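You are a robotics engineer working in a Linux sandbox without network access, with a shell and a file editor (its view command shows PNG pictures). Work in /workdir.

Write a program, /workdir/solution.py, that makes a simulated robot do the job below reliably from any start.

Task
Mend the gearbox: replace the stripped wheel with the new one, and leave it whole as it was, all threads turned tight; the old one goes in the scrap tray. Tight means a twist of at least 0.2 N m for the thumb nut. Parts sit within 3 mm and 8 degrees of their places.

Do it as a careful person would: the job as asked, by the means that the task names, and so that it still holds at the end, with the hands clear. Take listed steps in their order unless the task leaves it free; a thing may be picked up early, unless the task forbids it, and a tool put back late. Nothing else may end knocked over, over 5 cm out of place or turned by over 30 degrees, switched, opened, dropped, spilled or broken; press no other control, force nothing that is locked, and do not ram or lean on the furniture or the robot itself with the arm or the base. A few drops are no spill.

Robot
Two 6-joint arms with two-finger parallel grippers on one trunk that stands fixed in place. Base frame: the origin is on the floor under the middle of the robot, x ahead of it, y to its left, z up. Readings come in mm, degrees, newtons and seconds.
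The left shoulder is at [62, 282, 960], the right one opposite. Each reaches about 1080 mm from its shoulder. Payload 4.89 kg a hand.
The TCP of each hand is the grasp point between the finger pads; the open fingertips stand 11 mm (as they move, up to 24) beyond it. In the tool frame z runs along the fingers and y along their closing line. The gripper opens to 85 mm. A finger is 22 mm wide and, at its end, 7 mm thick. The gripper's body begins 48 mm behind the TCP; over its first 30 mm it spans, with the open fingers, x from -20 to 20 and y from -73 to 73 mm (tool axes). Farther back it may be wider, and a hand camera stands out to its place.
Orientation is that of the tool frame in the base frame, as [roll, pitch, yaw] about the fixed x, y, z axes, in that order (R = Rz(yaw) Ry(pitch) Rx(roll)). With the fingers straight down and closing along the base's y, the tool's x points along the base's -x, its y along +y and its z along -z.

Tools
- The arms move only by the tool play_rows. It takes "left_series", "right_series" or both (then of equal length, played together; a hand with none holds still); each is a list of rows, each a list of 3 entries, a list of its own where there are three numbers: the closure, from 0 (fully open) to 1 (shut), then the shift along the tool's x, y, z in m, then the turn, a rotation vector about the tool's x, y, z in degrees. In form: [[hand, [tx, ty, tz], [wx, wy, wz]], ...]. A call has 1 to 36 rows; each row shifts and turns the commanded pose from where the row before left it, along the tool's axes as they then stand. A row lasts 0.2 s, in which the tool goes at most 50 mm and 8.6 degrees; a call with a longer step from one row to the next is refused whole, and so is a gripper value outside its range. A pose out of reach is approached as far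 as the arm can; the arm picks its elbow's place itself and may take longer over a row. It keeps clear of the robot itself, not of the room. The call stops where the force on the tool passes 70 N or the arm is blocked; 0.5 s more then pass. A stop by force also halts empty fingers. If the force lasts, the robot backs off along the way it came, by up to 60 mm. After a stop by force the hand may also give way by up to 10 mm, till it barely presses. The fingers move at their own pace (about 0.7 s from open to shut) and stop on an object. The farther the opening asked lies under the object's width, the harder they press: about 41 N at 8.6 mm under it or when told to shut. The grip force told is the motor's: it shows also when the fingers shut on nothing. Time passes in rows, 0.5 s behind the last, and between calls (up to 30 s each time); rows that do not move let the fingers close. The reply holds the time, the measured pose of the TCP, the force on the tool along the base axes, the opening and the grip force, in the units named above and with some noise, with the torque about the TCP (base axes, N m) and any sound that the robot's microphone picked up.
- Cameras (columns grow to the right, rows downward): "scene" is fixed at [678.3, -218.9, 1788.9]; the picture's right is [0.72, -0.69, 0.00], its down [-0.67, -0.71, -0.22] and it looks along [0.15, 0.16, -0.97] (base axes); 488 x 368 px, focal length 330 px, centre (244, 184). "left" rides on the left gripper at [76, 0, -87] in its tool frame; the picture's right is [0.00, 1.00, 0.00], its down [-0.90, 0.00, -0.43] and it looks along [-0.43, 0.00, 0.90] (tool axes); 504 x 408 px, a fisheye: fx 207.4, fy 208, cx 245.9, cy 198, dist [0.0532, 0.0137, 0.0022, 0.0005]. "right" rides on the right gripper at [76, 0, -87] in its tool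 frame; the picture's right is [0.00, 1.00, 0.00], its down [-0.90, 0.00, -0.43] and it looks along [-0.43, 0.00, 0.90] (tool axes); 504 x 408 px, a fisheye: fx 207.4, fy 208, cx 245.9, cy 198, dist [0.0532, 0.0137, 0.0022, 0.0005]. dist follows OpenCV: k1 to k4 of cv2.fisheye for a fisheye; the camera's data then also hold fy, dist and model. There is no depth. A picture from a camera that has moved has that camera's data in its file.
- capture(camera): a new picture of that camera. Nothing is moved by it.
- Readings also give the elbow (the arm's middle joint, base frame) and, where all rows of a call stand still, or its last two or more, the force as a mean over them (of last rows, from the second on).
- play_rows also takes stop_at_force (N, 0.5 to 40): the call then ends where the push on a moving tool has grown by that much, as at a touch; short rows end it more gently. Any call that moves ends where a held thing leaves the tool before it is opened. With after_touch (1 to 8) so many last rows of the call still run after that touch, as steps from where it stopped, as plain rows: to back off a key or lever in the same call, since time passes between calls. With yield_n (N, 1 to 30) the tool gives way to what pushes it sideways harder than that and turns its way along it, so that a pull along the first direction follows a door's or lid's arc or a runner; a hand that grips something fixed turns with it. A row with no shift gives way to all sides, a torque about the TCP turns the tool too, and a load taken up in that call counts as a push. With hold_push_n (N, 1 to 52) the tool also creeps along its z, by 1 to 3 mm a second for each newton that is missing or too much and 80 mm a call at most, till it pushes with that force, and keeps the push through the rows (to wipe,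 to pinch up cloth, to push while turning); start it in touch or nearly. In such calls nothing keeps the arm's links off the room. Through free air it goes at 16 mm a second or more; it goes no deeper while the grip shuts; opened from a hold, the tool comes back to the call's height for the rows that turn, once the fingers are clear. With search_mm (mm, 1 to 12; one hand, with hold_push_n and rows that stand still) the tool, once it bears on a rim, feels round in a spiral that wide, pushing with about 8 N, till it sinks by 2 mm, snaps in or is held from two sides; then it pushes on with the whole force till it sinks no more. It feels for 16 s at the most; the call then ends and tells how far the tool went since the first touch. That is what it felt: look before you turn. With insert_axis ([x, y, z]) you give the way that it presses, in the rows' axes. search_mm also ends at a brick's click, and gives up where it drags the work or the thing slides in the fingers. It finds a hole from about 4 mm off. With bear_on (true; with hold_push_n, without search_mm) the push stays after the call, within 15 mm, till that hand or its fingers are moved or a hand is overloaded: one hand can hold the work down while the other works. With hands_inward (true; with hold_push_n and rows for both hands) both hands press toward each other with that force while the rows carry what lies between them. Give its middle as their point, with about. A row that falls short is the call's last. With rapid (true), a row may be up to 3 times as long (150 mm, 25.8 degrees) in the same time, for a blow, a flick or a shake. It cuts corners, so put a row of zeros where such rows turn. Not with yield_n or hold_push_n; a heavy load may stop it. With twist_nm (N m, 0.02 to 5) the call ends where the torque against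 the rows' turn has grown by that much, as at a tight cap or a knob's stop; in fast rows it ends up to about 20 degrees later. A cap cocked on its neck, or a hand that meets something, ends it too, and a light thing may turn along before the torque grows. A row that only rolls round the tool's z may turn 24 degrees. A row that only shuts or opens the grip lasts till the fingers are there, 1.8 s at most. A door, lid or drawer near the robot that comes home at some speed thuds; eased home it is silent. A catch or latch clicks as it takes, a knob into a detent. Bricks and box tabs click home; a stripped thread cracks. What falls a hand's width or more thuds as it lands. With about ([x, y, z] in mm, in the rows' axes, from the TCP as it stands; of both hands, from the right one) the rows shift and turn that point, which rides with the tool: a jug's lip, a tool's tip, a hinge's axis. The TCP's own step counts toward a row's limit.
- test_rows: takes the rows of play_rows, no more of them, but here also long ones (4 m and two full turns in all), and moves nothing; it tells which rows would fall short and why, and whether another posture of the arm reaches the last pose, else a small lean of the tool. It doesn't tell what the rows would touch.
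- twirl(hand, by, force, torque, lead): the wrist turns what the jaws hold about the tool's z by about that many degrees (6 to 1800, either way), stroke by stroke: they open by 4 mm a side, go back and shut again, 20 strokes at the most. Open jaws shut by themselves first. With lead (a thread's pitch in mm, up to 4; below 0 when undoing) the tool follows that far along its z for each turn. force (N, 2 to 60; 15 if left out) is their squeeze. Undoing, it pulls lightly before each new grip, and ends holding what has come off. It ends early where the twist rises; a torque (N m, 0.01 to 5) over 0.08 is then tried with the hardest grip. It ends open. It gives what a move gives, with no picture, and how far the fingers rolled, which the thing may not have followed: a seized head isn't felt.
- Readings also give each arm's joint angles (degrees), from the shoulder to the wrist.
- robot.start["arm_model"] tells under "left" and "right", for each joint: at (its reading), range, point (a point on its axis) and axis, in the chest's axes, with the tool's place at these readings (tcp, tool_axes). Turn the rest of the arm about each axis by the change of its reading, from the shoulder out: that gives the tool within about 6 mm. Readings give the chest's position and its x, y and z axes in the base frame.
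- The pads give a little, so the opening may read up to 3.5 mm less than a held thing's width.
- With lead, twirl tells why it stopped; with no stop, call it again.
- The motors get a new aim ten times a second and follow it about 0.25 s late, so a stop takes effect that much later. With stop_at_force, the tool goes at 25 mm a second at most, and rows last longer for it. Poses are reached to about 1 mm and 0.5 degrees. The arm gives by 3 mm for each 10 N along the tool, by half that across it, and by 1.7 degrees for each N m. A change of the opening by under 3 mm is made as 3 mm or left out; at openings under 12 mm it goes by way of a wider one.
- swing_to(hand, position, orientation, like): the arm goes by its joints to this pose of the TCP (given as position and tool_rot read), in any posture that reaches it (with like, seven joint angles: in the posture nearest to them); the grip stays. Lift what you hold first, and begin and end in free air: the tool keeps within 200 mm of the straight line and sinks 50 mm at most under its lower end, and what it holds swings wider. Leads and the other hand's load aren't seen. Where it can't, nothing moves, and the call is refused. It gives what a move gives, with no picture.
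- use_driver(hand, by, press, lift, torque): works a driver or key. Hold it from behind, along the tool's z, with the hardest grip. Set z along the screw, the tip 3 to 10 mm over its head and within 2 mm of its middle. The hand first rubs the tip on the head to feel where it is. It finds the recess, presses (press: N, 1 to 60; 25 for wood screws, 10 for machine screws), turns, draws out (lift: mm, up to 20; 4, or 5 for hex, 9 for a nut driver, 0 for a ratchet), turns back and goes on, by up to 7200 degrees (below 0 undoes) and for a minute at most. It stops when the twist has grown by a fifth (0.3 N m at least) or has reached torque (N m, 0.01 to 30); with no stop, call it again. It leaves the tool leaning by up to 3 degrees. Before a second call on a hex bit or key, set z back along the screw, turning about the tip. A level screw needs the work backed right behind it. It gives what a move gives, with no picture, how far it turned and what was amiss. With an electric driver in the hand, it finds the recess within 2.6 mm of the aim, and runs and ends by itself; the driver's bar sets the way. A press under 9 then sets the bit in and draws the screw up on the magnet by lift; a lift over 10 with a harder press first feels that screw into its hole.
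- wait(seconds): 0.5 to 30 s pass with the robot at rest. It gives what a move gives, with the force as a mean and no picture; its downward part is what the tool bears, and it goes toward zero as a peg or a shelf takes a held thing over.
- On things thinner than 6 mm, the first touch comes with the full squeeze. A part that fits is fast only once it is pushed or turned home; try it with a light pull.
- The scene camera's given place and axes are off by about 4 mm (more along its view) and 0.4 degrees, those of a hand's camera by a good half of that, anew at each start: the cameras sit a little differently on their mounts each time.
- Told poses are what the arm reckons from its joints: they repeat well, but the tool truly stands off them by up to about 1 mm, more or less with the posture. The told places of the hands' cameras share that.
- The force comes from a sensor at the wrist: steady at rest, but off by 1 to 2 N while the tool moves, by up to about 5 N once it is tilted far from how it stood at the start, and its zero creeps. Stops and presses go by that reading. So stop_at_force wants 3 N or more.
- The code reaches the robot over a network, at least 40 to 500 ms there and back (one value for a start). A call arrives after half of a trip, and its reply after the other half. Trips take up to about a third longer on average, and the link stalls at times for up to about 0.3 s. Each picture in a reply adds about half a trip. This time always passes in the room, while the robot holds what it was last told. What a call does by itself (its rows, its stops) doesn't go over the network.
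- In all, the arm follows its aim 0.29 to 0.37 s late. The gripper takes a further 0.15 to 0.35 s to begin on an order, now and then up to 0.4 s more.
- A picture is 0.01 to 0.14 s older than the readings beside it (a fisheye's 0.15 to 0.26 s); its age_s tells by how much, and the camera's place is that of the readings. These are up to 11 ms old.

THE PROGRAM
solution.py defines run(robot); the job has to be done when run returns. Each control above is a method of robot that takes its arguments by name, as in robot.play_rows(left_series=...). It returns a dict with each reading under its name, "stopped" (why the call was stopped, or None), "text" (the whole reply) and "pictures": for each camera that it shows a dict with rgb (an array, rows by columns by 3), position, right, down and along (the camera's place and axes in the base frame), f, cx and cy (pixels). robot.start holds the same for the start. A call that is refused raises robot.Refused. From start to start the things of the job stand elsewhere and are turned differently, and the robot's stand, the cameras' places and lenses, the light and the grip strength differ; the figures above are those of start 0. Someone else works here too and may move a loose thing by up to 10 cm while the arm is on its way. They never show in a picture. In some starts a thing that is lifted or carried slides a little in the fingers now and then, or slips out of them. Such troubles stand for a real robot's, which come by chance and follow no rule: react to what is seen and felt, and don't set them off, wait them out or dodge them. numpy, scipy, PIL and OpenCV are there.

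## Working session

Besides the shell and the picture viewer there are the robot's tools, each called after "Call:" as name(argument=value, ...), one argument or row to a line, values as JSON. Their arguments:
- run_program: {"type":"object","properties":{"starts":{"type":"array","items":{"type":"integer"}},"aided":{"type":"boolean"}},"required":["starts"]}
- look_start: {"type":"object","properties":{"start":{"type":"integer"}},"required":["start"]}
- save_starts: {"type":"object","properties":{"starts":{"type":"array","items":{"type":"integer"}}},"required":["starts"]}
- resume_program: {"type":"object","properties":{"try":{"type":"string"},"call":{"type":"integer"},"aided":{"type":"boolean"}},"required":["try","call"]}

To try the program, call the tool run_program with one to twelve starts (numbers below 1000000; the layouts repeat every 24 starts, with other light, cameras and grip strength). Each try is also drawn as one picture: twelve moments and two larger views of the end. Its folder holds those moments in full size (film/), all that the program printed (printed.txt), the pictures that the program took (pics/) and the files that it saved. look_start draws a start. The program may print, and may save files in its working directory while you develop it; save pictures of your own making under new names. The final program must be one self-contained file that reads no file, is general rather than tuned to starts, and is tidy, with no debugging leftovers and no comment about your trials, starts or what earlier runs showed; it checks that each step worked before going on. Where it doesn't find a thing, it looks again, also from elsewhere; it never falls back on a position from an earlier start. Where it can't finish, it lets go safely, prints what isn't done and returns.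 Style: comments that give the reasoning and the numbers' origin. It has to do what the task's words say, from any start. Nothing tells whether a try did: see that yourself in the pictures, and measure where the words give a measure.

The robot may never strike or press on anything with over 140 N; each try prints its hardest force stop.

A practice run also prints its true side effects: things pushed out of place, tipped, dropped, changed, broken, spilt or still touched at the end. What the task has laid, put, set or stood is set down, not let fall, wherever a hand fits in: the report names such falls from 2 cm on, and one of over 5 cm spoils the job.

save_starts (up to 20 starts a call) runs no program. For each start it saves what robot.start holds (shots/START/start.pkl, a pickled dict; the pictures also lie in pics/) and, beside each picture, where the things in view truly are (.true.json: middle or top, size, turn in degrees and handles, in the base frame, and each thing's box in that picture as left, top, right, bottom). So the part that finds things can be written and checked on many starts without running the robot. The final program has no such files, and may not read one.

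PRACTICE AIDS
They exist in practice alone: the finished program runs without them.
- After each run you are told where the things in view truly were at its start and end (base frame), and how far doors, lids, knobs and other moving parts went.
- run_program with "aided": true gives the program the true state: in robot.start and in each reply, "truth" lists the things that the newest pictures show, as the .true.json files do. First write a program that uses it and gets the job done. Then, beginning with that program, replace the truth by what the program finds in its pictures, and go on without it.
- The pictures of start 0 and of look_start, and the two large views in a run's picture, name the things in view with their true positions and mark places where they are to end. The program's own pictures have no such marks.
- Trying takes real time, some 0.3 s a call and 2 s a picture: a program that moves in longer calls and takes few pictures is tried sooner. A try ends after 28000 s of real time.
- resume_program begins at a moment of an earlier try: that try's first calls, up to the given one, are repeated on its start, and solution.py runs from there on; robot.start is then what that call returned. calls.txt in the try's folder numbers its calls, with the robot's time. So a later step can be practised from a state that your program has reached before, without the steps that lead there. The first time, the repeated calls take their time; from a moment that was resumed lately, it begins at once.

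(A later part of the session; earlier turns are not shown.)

```bash
cd /workdir && ls && wc -l src/* && cat build.sh && cat src/a_head.py src/b_shapes.py
```

```text
__pycache__
body.py
build.sh
clean.py
dv.py
lib0.py
mm.py
mont.py
pics
runs
shots
solution.py
src
start0
v
vt.py
   59 src/a_head.py
  145 src/b_shapes.py
  214 src/c_vision.py
  230 src/d_hand.py
  770 src/e_job.py
   56 src/z_dev.py
 1474 total
#!/bin/bash
cd /workdir; cat src/[a-y]_*.py > clean.py; if [ "$1" = final ]; then cp clean.py solution.py; else cat clean.py src/z_dev.py > solution.py; fi; python3 -m py_compile solution.py
"""Replace the stripped wheel of the awning gearbox.

The leaflet on the table builds the box as: housing, worm, wheel, bronze bush, cover, three
thumb nuts. One hand (the worker) undoes that down to the wheel and builds it up again; the
other (the helper) steadies the loose housing while a nut is broken free or tightened, and
carries a wheel where the worker does not reach.

Units are mm, degrees, N and N m. A pose of a part is (x, y, z of its underside, yaw).
"""
import itertools

import cv2
import numpy as np
from scipy import ndimage
from scipy.optimize import least_squares
from scipy.spatial.transform import Rotation


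class Unfinished(Exception):
    """A step cannot be done; the text says which."""


class Slipped(Exception):
    """The part that was being carried has left the fingers."""


def turn(degrees):
    """Rotation about the vertical."""
    c, s = np.cos(np.radians(degrees)), np.sin(np.radians(degrees))
    return np.array([[c, -s, 0.0], [s, c, 0.0], [0.0, 0.0, 1.0]])


def heading(degrees):
    """Level unit vector."""
    return turn(degrees)[:, 0]


def bearing(vector):
    return np.degrees(np.arctan2(vector[1], vector[0]))


def wrap(degrees, period=360.0):
    return (degrees + period / 2) % period - period / 2


def apart(a, b):
    """Distance as seen from above."""
    return np.hypot(a[0] - b[0], a[1] - b[1])


def place(pose, points):
    """Points given in a part's own frame, in the base frame."""
    return np.asarray(points, float) @ turn(pose[3]).T + pose[:3]


def at_height(point, z):
    return np.array([point[0], point[1], z], float)


# ---------------------------------------------------------------------------------------------
# The parts. Sizes are measured in close pictures and by the opening of the gripping fingers.
# The gearbox's frame has its origin on the wheel's axis, the worm on its +y side and the
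# worm's eye on its +x side.
# ---------------------------------------------------------------------------------------------

TABLE = 740.0           # a common bench height; only the first looks rest on it, then it is felt
HOUSING_TOP = 32.0      # the cover lies here
COVER_TOP = 37.0        # the nuts bear here
BOX_TOP = 52.0          # the nuts' tops, the highest thing on the table but the leaflet
STUD_TOP = 50.0
WHEEL_SEAT = 2.4        # the wheel's stub stands in a bore in the pocket's floor
WHEEL_FACE = 23.6       # top of the toothed disc over the stub's end; the bush lies on it
WHEEL_TOP = 47.0
TEETH = 26
TRAY_FLOOR, TRAY_TOP = 4.0, 30.0
STUDS = np.array([[-44.0, -36.0, 0.0], [44.0, -36.0, 0.0], [0.0, 63.0, 0.0]])
BOX_MIDDLE = np.array([0.0, 13.5, 0.0])
BOX_HALF = np.array([56.0, 61.5])
EYE = np.array([95.0, 40.0, 0.0])
PITCH = 1.0             # M6

# Mixes of red, green and blue, each being 1 on the bare table, that fall across an edge.
BRIGHT, RED, BLUE = (0.33, 0.33, 0.33), (1.0, 0.0, 0.0), (-0.3, 0.0, 1.0)
WARM, SCARLET = (1.5, 0.0, -1.5), (0.7, -0.7, 0.0)


def edge(points, normals, z, mix):
    """Rows of an edge model: point, level normal toward the darker side, colour mix."""
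    n = len(points)
    return np.column_stack([points, np.full(n, z), normals, np.zeros(n), np.tile(mix, (n, 1))])


def circle(radius, z, mix, count=40, centre=(0.0, 0.0), hole=False):
    a = np.arange(count) * 2 * np.pi / count
    out = np.column_stack([np.cos(a), np.sin(a)])
    return edge(radius * out + centre[:2], -out if hole else out, z, mix)


def rectangle(half, z, mix, centre=(0.0, 0.0), corner=1.5, step=4.0, hole=False):
    """The four straight sides, without the corners."""
    sides = []
    for axis, sign in itertools.product((0, 1), (-1.0, 1.0)):
        length = half[1 - axis] - corner
        along = np.linspace(-length, length, int(2 * length / step) + 2)
        points, normals = np.zeros((len(along), 2)), np.zeros((len(along), 2))
        points[:, axis], points[:, 1 - axis] = sign * half[axis], along
        normals[:, axis] = -sign if hole else sign
        sides.append(edge(points + centre[:2], normals, z, mix))
    return np.vstack(sides)


def cover_edges():
    outline = rectangle(BOX_HALF, 5.0, BLUE, BOX_MIDDLE, corner=14.0)
    # Seen at a slant, the nuts hide the outline beside them.
    to_stud = np.linalg.norm(outline[:, None, :2] - STUDS[:, :2], axis=2).min(axis=1)
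    label = rectangle((35.0, 7.2), 5.0, RED, (0.0, 36.2))
    return np.vstack([outline[to_stud > 20.0], label])


def housing_edges():
    outline = rectangle(BOX_HALF, HOUSING_TOP, BRIGHT, BOX_MIDDLE, corner=14.0)
    pocket = circle(34.0, HOUSING_TOP, BRIGHT, 56, hole=True)
    slot = rectangle((35.5, 10.0), HOUSING_TOP, BRIGHT, (0.0, 40.4), hole=True)
    # The worm's slot cuts the outline and the pocket; only its far side is a clean edge.
    return np.vstack([outline[abs(outline[:, 1] - 41.0) > 10.0], pocket[pocket[:, 1] < 24.0],
                      slot[slot[:, 4] < 0]])


def wheel_edges(mix):
    """Tips, roots and flanks of the teeth, one of them on the x axis, and the square hole."""
    tooth = edge([[32.0, 0.0], [29.9, 1.6], [29.9, -1.6], [27.6, 3.35]],
                 [[1.0, 0.0], [0.35, 0.94], [0.35, -0.94], [0.99, 0.12]], WHEEL_FACE, mix)
    turns = [turn(k * 360.0 / TEETH).T for k in range(TEETH)]
    teeth = [np.hstack([tooth[:, :3] @ t, tooth[:, 3:6] @ t, tooth[:, 6:]]) for t in turns]
    return np.vstack(teeth + [rectangle((5.2, 5.2), WHEEL_TOP, mix, step=0.7, hole=True)])


class Kind:
    """What is known of a kind of thing.

    edges: its edge model; symmetry: the turn after which it looks the same (0 if round);
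    face: height of the face that shows most; radius, middle: the disc that this face fills;
    colour: which pixels can belong to it; width: between the pads when held;
    depth: from the TCP down to its underside when held; agreement: the share of its edges that
    must be found; stand_off: how much higher than usual to look at it from.
    """

    def __init__(self, name, edges, symmetry, face, radius, colour, width=None, depth=None,
                 middle=(0.0, 0.0, 0.0), agreement=0.6, stand_off=0.0):
        self.name, self.edges, self.symmetry = name, edges, symmetry
        self.face, self.radius, self.colour = face, radius, colour
        self.width, self.depth, self.middle = width, depth, np.array(middle)
        self.agreement, self.stand_off = agreement, stand_off


def lightness(c):
    return c.mean(axis=-1)


def warmth(c):
    """Red against blue: -0.4 on the cover, 0 on the table, 0.3 and more on brass."""
    return (c[..., 0] - c[..., 2]) / (c[..., 0] + c[..., 2] + 0.1)


def is_table(c):
    """The hand's shadow halves the table's brightness; its sheen adds up to a half."""
    return (abs(warmth(c)) < 0.1) & (lightness(c) > 0.42) & (lightness(c) < 1.5)


def is_blue(c):
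    return (warmth(c) < -0.12) & (c[..., 2] > 0.9)


def is_red(c):
    return (c[..., 0] > 2.2 * c[..., 1]) & (c[..., 0] > 0.9)


def is_white(c):
    return (lightness(c) > 1.55) & (abs(warmth(c)) < 0.15)


def is_brown(c):
    return (warmth(c) > 0.17) & ~is_red(c) & (c[..., 0] > 0.6)


def is_brass(c):
    """Brass and bronze glare white where they mirror the lamp."""
    return is_brown(c) | is_white(c)


# The depths put the fingertips, 23 to 24.5 mm past the TCP, 2 to 3 mm over what lies under the
# gripped part: the cover under a nut or the boss, the housing's top beside the bush or the hub.
NUT = Kind("thumb nut", circle(12.5, 15.0, RED), 0, 15.0, 12.5, is_brass, 24.7, 27.5)
BUSH = Kind("bush", np.vstack([circle(14.5, 21.0, RED), circle(11.4, 21.0, RED, hole=True)]),
            0, 21.0, 15.0, is_brass, 29.0, 32.5)
COVER = Kind("cover", cover_edges(), 360, 5.0, 62.0, is_blue, 43.5, 30.5, BOX_MIDDLE)
NEW_WHEEL = Kind("new wheel", wheel_edges(BRIGHT), 180, WHEEL_FACE, 29.0, is_white, 22.0, 55.0)
OLD_WHEEL = Kind("stripped wheel", wheel_edges(WARM), 180, WHEEL_FACE, 29.0, is_brown, 22.0, 55.0,
                 agreement=0.35)
HOUSING = Kind("housing", housing_edges(), 360, HOUSING_TOP, 62.0, is_white, middle=BOX_MIDDLE)
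TRAY = Kind("scrap tray", rectangle((75.0, 60.0), TRAY_TOP, SCARLET, corner=14.0, step=6.0),
            180, 20.0, 70.0, is_red, agreement=0.35, stand_off=70.0)
```

```bash
cd /workdir && cat src/c_vision.py src/d_hand.py
```

```text
# ---------------------------------------------------------------------------------------------
# Seeing
# ---------------------------------------------------------------------------------------------

def tip_length(gap):
    """How far the fingertips stand past the TCP: they swing on 57 mm links, from 11 mm open."""
    return np.sqrt(57.15 ** 2 - (gap / 2 - 5.4) ** 2) - 32.2


class View:
    """A picture with its camera. Colours are given relative to the table's, which takes out
    each camera's brightness and colour cast."""

    def __init__(self, picture, table, hand=None):
        self.lens = picture
        self.told_at = np.array(picture["position"], float)
        self.told_axes = np.array([picture["right"], picture["down"], picture["along"]], float).T
        self.tool = (hand.at.copy(), hand.axes.copy(), hand.gap) if hand else None
        self.hidden = []        # discs (middle, radius) that hide what lies behind them
        self.mount(hand.mount if hand else np.zeros(6))
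        self.image = cv2.GaussianBlur(picture["rgb"].astype(np.float32), (0, 0), 0.7)
        # Most of the working area in front of the robot is bare table in any picture.
        x, y = np.meshgrid(np.arange(660.0, 1040.0, 12.0), np.arange(-540.0, 541.0, 12.0))
        points = np.stack([x, y, np.full_like(x, table)], axis=-1)
        seen = self.sees(points) & self.steep(points)
        colours = self.colour(points)[seen] if seen.sum() > 30 else self.image.reshape(-1, 3)
        self.image /= np.maximum(np.median(colours, axis=0), 10.0)

    def mount(self, error):
        """Correct the told camera pose by a shift and a turn in the camera's own axes."""
        self.at = self.told_at + self.told_axes @ error[:3]
        self.axes = self.told_axes @ Rotation.from_rotvec(error[3:], degrees=True).as_matrix()

    def project(self, points):
        q = (points - self.at) @ self.axes
        lens = self.lens
        if lens.get("model") == "fisheye":
            r = np.hypot(q[..., 0], q[..., 1]) + 1e-9
            angle = np.arctan2(r, q[..., 2])
            scale = angle * np.polyval([*lens["dist"][::-1], 1.0], angle ** 2) / r
        else:
            scale = 1.0 / np.maximum(q[..., 2], 1e-3)
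        return (lens["cx"] + lens["f"] * scale * q[..., 0],
                lens["cy"] + lens.get("fy", lens["f"]) * scale * q[..., 1])

    def colour(self, points):
        """Colours at a two-dimensional array of points."""
        u, v = self.project(points)
        return cv2.remap(self.image, u.astype(np.float32), v.astype(np.float32), cv2.INTER_LINEAR)

    def steep(self, points):
        """Within 63 degrees of straight down, where things do not hide much behind them."""
        ray = points - self.at
        return np.hypot(ray[..., 0], ray[..., 1]) < -2.0 * ray[..., 2]

    def sees(self, points):
        """In the picture, and not behind the camera's own gripper."""
        u, v = self.project(points)
        height, width = self.image.shape[:2]
        seen = (u > 2) & (u < width - 3) & (v > 2) & (v < height - 3)
        for middle, radius in self.hidden:
            ray = points - self.at
            hit = self.at + ray * ((middle[2] - self.at[2]) / ray[..., 2:])
            seen &= np.linalg.norm(hit - middle, axis=-1) > radius
        if self.tool is None:
            return seen
        seen &= np.hypot(u - self.lens["cx"], v - self.lens["cy"]) < 0.47 * width
        tcp, axes, gap = self.tool
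        eye, ray = (self.at - tcp) @ axes, (points - self.at) @ axes
        tip = tip_length(gap)
        # Where does the ray pass the fingers' front, middle and back? They are 22 mm wide,
        # their links spread behind the pads, and the body begins 48 mm behind the TCP.
        for x in (12.0, 0.0, -11.0):
            share = (x - eye[0]) / np.minimum(ray[..., 0], -1e-6)
            y, z = abs(eye[1] + share * ray[..., 1]), eye[2] + share * ray[..., 2]
            outer = gap / 2 + 14.0 + 1.2 * np.maximum(tip - 22.0 - z, 0.0)
            finger = (z < tip + 2.0) & (y > gap / 2 - 1.0) & (y < outer)
            seen &= ~((share < 1.0) & (finger | (z < -38.0)))
        return seen


def edge_marks(view, edges, pose, span):
    """Seek each model edge within span along its normal.

    Returns the rows that were found, the camera's rays to them, and how many were in sight.
    """
    points, normals = place(pose, edges[:, :3]), edges[:, 3:6] @ turn(pose[3]).T
    seen = view.sees(points + normals) & view.sees(points - normals)
    edges, points, normals = edges[seen], points[seen], normals[seen]
    if len(edges) == 0:
        return edges, points, 0
    step = 0.2
    offsets = np.arange(-span - 1.0, span + 1.01, step)
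    colours = view.colour(points[:, None] + offsets[:, None] * normals[:, None])
    profile = (colours * edges[:, None, 6:]).sum(axis=-1)
    fall = -ndimage.gaussian_filter1d(profile, 0.4 / step, axis=1, order=1, mode="nearest") / step
    # Of two edges alike, prefer the nearer one.
    peak = (fall * np.exp(-0.5 * (offsets / span) ** 2))[:, 2:-2].argmax(axis=1) + 2
    rows = np.arange(len(edges))
    for _ in range(3):
        peak = np.clip(peak + np.sign(fall[rows, peak + 1] - fall[rows, peak - 1]).astype(int)
                       * (np.maximum(fall[rows, peak + 1], fall[rows, peak - 1]) > fall[rows, peak]),
                       1, len(offsets) - 2)
    before, top, after = (fall[rows, peak + k] for k in (-1, 0, 1))
    found = (top > 0.08) & (top >= before) & (top >= after)     # grain stays under 0.05 a mm
    shift = offsets[peak] + step * 0.5 * (after - before) / np.maximum(2 * top - before - after, 1e-6)
    rays = (points + shift[:, None] * normals - view.at) @ view.axes
    return edges[found], rays[found], len(edges)


def misses(view, edges, rays, pose):
    """How far each marked edge lies off the model's, along its normal."""
    points, normals = place(pose, edges[:, :3]), edges[:, 3:6] @ turn(pose[3]).T
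    rays = rays @ view.axes.T
    hits = view.at + rays * ((points[:, 2] - view.at[2]) / rays[:, 2])[:, None]
    return ((hits - points) * normals).sum(axis=1)


def best_overlay(view, kind, guess, span, yaw_span):
    """Coarse pose: try the edge model on a grid of places and yaws round the guess."""
    step = 2.5 if kind.radius > 40 else 1.2
    edges = kind.edges[::2] if kind.radius > 40 else kind.edges
    count = int(np.ceil(span / step))
    shifts = step * np.array([(i, j, 0.0) for i in range(-count, count + 1)
                              for j in range(-count, count + 1)])
    yaw_span = min(yaw_span, kind.symmetry / 2)
    middle = place(guess, kind.middle)
    best, best_score = guess, -np.inf
    for yaw in guess[3] + np.linspace(-yaw_span, yaw_span, int(yaw_span / 1.25) + 1):
        origin = middle - turn(yaw) @ kind.middle
        points = place(np.append(origin, yaw), edges[:, :3]) + shifts[:, None]
        reach = edges[:, 3:6] @ turn(yaw).T * 0.8 * step
        fall = ((view.colour(points - reach) - view.colour(points + reach)) * edges[:, 6:]).sum(axis=-1)
        scores = (np.tanh(fall / 0.6) * view.sees(points[len(shifts) // 2])).sum(axis=1)
        if scores.max() > best_score:
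            best, best_score = np.append(origin + shifts[scores.argmax()], yaw), scores.max()
    return best


def fit(view, kind, guess, span=5.0, yaw_span=5.0):
    """Pose of a thing that lies level near the guess, and the share of its edges that agree."""
    pose = best_overlay(view, kind, np.array(guess, float), span, yaw_span)
    free = [0, 1, 3] if kind.symmetry else [0, 1]
    for reach in (2.5, 1.5, 1.2):
        edges, rays, in_sight = edge_marks(view, kind.edges, pose, reach)
        if len(edges) < 12:
            return pose, 0.0

        def residuals(values):
            pose[free] = values
            return misses(view, edges, rays, pose)

        pose[free] = least_squares(residuals, pose[free], loss="soft_l1", f_scale=0.4).x
    agreeing = (abs(misses(view, edges, rays, pose)) < 0.9).sum()
    return pose, agreeing / max(in_sight, 0.5 * len(kind.edges))


def fit_mount(views, kind, poses):
    """The hand camera's mounting error, from views of one thing taken at several yaws and
    heights: the error turns with the hand and the thing does not.

    Returns the error, the thing's pose and the median miss of the edges.
    """
    pose = np.mean(poses, axis=0)
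    prior = np.array([3.0, 3.0, 3.0, 0.3, 0.3, 0.3])    # the told size of the error
    marks = [edge_marks(view, kind.edges, own, 1.5)[:2] for view, own in zip(views, poses)]

    def residuals(values):
        pose[[0, 1, 3]] = values[6:]
        for view in views:
            view.mount(values[:6])
        return np.concatenate([misses(view, *mark, pose) for view, mark in zip(views, marks)]
                              + [0.5 * values[:6] / prior])

    start = np.concatenate([np.zeros(6), pose[[0, 1, 3]]])
    values = least_squares(residuals, start, loss="soft_l1", f_scale=0.3).x
    miss = np.median(abs(residuals(values)))
    return values[:6], pose, miss


# The table as seen from above, in cells of 2.5 mm: all that the arms can reach of it.
CELL = 2.5
GRID = np.stack(np.meshgrid(np.arange(520.0, 1180.0, CELL), np.arange(-700.0, 700.0, CELL),
                            indexing="ij"), axis=-1)


def from_above(view, z):
    points = np.dstack([GRID, np.full(GRID.shape[:2], z)])
    return view.colour(points), view.sees(points) & view.steep(points)


def blobs(view, kind, z):
    """Places where a disc of the kind's size and colour lies with bare table round it.

    The table round it tells a part from its picture on the leaflet. Returns (score, xy) pairs.
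    """
    colours, seen = from_above(view, z + kind.face)
    count = int((kind.radius * 1.3 + 16.0) / CELL)
    r = CELL * np.hypot(*np.mgrid[-count:count + 1, -count:count + 1])

    def share(mask, where):
        kernel = where.astype(np.float32) / where.sum()
        return cv2.filter2D((mask & seen).astype(np.float32), -1, kernel)

    own = kind.colour(colours)
    rim = (r > kind.radius * 1.3 + 4.0) & (r <= count * CELL)
    inside = share(own, r < kind.radius)
    round_it = share(seen, rim) + 1e-3
    score = inside * (1.0 - share(own, rim) / round_it) * share(is_table(colours), rim) / round_it
    score *= round_it > 0.4
    peaks = (score == ndimage.maximum_filter(score, int(2 * kind.radius / CELL))) & (score > 0.2)
    return [(score[i, j], GRID[i, j]) for i, j in np.argwhere(peaks)]


# ---------------------------------------------------------------------------------------------
# Moving
# ---------------------------------------------------------------------------------------------

STILL = [0.0, 0.0, 0.0]
OPEN, SHUT = 85.0, 0.0
ROLL_ROW = 23.5         # a row that only rolls may turn 24 degrees
ROLL_LIMIT = 166.0      # the last joint ends at 175 degrees either way
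# Upper arm and forearm add up to 817 mm (arm_model). At 800 the elbow is still bent by 23
# degrees, enough to move cleanly in every direction; a look may use nearly all of it.
WORK_STRETCH, FULL_STRETCH = 800.0, 810.0


def attitude(yaw, lean=0.0):
    """Tool axes: fingers down, closing across the heading `yaw`, the camera behind them, and
    the fingertips swung forward by `lean`. Leaning so keeps the pads upright."""
    return turn(yaw) @ Rotation.from_euler("y", -lean, degrees=True).as_matrix() @ np.diag([-1.0, 1.0, -1.0])


def closure(gap):
    return float(np.clip(1.0 - gap / OPEN, 0.0, 1.0))


class Hand:
    """One arm with its gripper and camera."""

    def __init__(self, robot, side):
        self.robot, self.side = robot, side
        self.sign = 1.0 if side == "left" else -1.0
        self.base = np.add(robot.start["chest position"], robot.start["arm_model"][side]["point"][0])
        self.mount = np.zeros(6)
        self.load = None            # the kind of part held
        self.grip = None            # that part's origin in the tool's frame, and its yaw to the tool
        self.read(robot.start)
        self.asked_gap = self.gap
        # Rows count from the commanded pose, which no reading tells, so it is followed here.
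        self.aim_at, self.aim_axes = self.at.copy(), self.axes.copy()

    def read(self, reply):
        side = self.side
        self.at = np.array(reply[side + "_position"], float)
        self.axes = Rotation.from_euler("xyz", reply[side + "_tool_rot"], degrees=True).as_matrix()
        self.gap = reply[side + "_finger_gap"]
        self.force = np.array(reply.get(side + "_mean force", reply[side + "_wrist_force"]), float)
        self.torque = np.array(reply[side + "_ft_torque"], float)
        self.joints = reply[side + "_joint angles"]
        # The first and the last joint tell which full turn the yaw is in.
        by_joints = self.sign * (self.joints[6] - self.joints[0])
        self.yaw = by_joints + wrap(bearing(self.axes[:, 1]) - 90.0 - by_joints)
        self.lean = np.degrees(np.arctan2(self.axes[:, 2] @ heading(self.yaw), -self.axes[2, 2]))

    # ----- reach -----

    def wrist(self, tcp, yaw, lean=0.0):
        """The three wrist joints' places and the heading of the arm's plane.

        From arm_model: the last joint lies 242 mm behind the TCP and 134 mm inward of the arm's
        plane; a link of 100 mm, square to the tool, leads to the joint before it.
        """
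        along = attitude(yaw, lean)[:, 2]
        last = tcp - 242.0 * along
        offset = np.degrees(np.arcsin(min(134.0 / apart(last, self.base), 1.0)))
        plane = bearing(last - self.base) + self.sign * offset
        link = np.cross(along, heading(plane + 90.0))
        middle = last - 100.0 * link / np.linalg.norm(link)
        return last, middle, middle + self.sign * 134.0 * heading(plane + 90.0), plane

    def stretch(self, tcp, yaw=0.0, lean=0.0):
        return np.linalg.norm(self.wrist(tcp, yaw, lean)[2] - self.base)

    def easy_yaw(self, tcp):
        """The yaw at which the last joint stands in the middle of its range."""
        return self.wrist(tcp, 0.0)[3]

    def reaches(self, tcp, yaw=None, lean=0.0, limit=WORK_STRETCH):
        easy = self.easy_yaw(tcp)
        yaw = easy if yaw is None else yaw
        return abs(yaw - easy) < ROLL_LIMIT - 0.5 * abs(lean) and self.stretch(tcp, yaw, lean) < limit

    def balls(self, tcp, yaw, lean, gap):
        """Hand and wrist as balls (x, y, z, radius); the first six are the fingers."""
        tip, half = tip_length(gap), gap / 2
        finger = [(0, s * y, z, r) for y, z, r in ((half + 3, tip - 10, 13), (half + 6, tip - 28, 14),
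                                                   (half + 18, tip - 48, 19)) for s in (-1, 1)]
        body = [(0, s * y, z, 22) for y, z in ((half + 30, -45), (45, -68)) for s in (-1, 1)]
        body += [(0, 0, z, r) for z, r in ((-75, 40), (-105, 42), (-140, 45), (-180, 48))]
        camera = [(76, 0, -92, 32), (55, 0, -120, 28)]
        own = np.array(finger + body + camera, float)
        own[:, :3] = tcp + own[:, :3] @ attitude(yaw, lean).T
        last, middle, first, _ = self.wrist(tcp, yaw, lean)
        joints = [last, last - 35.0 * attitude(yaw, lean)[:, 2], (last + middle) / 2, middle,
                  (middle + first) / 2, first]
        return np.vstack([own, [np.append(point, 60.0) for point in joints]])

    # ----- rows -----

    def rows_through(self, poses, gap):
        rows, at, axes = [], self.aim_at, self.aim_axes
        for next_at, next_axes in poses:
            rows.append([closure(gap), (axes.T @ (next_at - at) / 1000.0).tolist(),
                         Rotation.from_matrix(axes.T @ next_axes).as_rotvec(degrees=True).tolist()])
            at, axes = next_at, next_axes
        return rows

    def play(self, rows, **options):
        """Play rows; returns why they were stopped, or None."""
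        for first in range(0, len(rows), 36):
            batch = rows[first:first + 36]
            reply = self.robot.play_rows(**{self.side + "_series": batch}, **options)
            self.read(reply)
            for _, shift, roll in batch:
                self.aim_at = self.aim_at + self.aim_axes @ shift * 1000.0
                self.aim_axes = self.aim_axes @ Rotation.from_rotvec(roll, degrees=True).as_matrix()
            self.follow_aim(reply["stopped"])
            # The pads give by up to 3.5 mm; fingers that have shut further hold nothing.
            if self.load and self.gap < self.load.width - 5.0:
                raise Slipped(self.load.name)
            if reply["stopped"]:
                return reply["stopped"]
        return None

    def follow_aim(self, stopped):
        """A stop puts the commanded pose where the tool got to. Otherwise a free tool stands
        within 0.7 mm of it, so the readings only nudge the reckoning."""
        error = self.at - self.aim_at
        twist = Rotation.from_matrix(self.aim_axes.T @ self.axes).as_rotvec(degrees=True)
        if stopped or np.linalg.norm(error) > 6.0:
            self.aim_at, self.aim_axes = self.at.copy(), self.axes.copy()
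        elif np.linalg.norm(self.force) < 3.0:
            self.aim_at = self.at - np.clip(0.8 * error, -0.7, 0.7)
            rest = Rotation.from_rotvec(-np.clip(0.8 * twist, -0.3, 0.3), degrees=True)
            self.aim_axes = self.axes @ rest.as_matrix()

    def line(self, start, end, step=40.0):
        """Poses along a straight line between two (tcp, yaw, lean), one for each row."""
        (at, yaw, lean), (to, to_yaw, to_lean) = start, end
        turning = np.hypot(to_yaw - yaw, to_lean - lean)
        count = int(np.ceil(max(np.linalg.norm(to - at) / step, turning / 7.5, 1.0)))
        shares = np.arange(1, count + 1) / count
        if np.linalg.norm(to - at) > 50.0:      # ease in and out, for the sake of what is carried
            shares = np.concatenate([[shares[0] / 3], shares[:-1], [1 - shares[0] / 3, 1.0]])
        return [(at + s * (to - at), attitude(yaw + s * (to_yaw - yaw), lean + s * (to_lean - lean)))
                for s in shares]

    def roll_rows(self, by, gap, sink=0.0, row=ROLL_ROW):
        """Rows that raise the yaw by `by` (the tool's z points down) while sinking along z."""
        count = int(np.ceil(abs(by) / row))
        return [[closure(gap), [0.0, 0.0, sink / count / 1000.0], [0.0, 0.0, -by / count]]] * count

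    def move(self, to=None, yaw=None, lean=None, gap=None, step=40.0, rest=0, **options):
        """Go straight to a pose and stand for `rest` rows. Returns why it stopped, or None."""
        to = self.aim_at if to is None else np.array(to, float)
        yaw = self.yaw if yaw is None else yaw
        lean = round(self.lean / 5.0) * 5.0 if lean is None else lean     # leans go in fives
        self.asked_gap = self.asked_gap if gap is None else gap
        if abs(yaw - self.yaw) > 45.0 and abs(self.lean) < 2.0 and lean == 0.0:
            # Rolling on the spot is three times as fast; keep within the joint's range here.
            easy = self.easy_yaw(self.at)
            by = np.clip(yaw, easy - ROLL_LIMIT, easy + ROLL_LIMIT) - self.yaw
            if abs(by) > 1.0:
                self.play(self.roll_rows(by, self.asked_gap))
        poses = self.line((self.aim_at, self.yaw, self.lean), (to, yaw, lean), step)
        rows = self.rows_through(poses, self.asked_gap) + [[closure(self.asked_gap), STILL, STILL]] * rest
        return self.play(rows, **options)

    def go(self, to=None, yaw=None, lean=None, gap=None, **options):
        """A move through free air, which has to arrive."""
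        to = self.aim_at if to is None else np.array(to, float)
        for _ in range(2):
            stopped = self.move(to, yaw, lean, gap, **options)
            if np.linalg.norm(self.at - to) < 4.0 and (yaw is None or abs(self.yaw - yaw) < 3.0):
                return
            if stopped and "force" in stopped:
                break
        raise Unfinished(f"the {self.side} hand did not get to {np.round(to)} ({stopped})")

    def travel(self, to, yaw, lean, floor, gap=None, **options):
        """Up to the height `floor` if below it, across, then down."""
        to = np.array(to, float)
        if self.at[2] < floor - 3.0:
            self.go(at_height(self.aim_at, floor), step=20.0)
        if to[2] < floor - 3.0:
            self.go(at_height(to, floor), yaw, lean, gap)
        self.go(to, yaw, lean, gap, **options)

    def align(self, to, yaw):
        """The joints move in steps worth about 1.2 mm at the tool, so correct by the reading."""
        self.move(to, yaw, step=10.0)
        for _ in range(3):
            error = at_height(to - self.at, 0.0)
            if np.linalg.norm(error) < 0.55 and abs(yaw - self.yaw) < 0.4:
                break
            self.move(self.aim_at + 0.7 * error, yaw)

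    def feel_to(self, z, force=4.0, step=2.0, **options):
        """Go straight up or down to a height, but stop at a touch. True if it touched."""
        count = int(np.ceil(abs(z - self.aim_at[2]) / step)) + 1
        shift = self.aim_axes.T @ [0.0, 0.0, (z - self.aim_at[2]) / count / 1000.0]
        rows = [[closure(self.asked_gap), shift.tolist(), STILL]] * count
        return self.play(rows, stop_at_force=force, **options) is not None

    def set_gap(self, gap):
        self.asked_gap = gap
        self.play([[closure(gap), STILL, STILL]] * 3)

    def settle(self):
        """Stand still and read the force as a mean."""
        self.read(self.robot.wait(seconds=0.5))

    def view(self, table):
        return View(self.robot.capture(camera=self.side)["pictures"][self.side], table, self)

    # ----- the held part -----

    def hold(self, kind, pose):
        self.load = kind
        self.grip = self.axes.T @ (pose[:3] - self.at), pose[3] - self.yaw

    def held_pose(self):
        return np.append(self.at + self.axes @ self.grip[0], self.yaw + self.grip[1])

    def tcp_for(self, point, yaw, lean=0.0):
        """Where the TCP has to be for the held part's origin to lie at a point."""
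        return point[:3] - attitude(yaw, lean) @ self.grip[0]

    def release(self, gap):
        self.load = None
        self.set_gap(gap)
```

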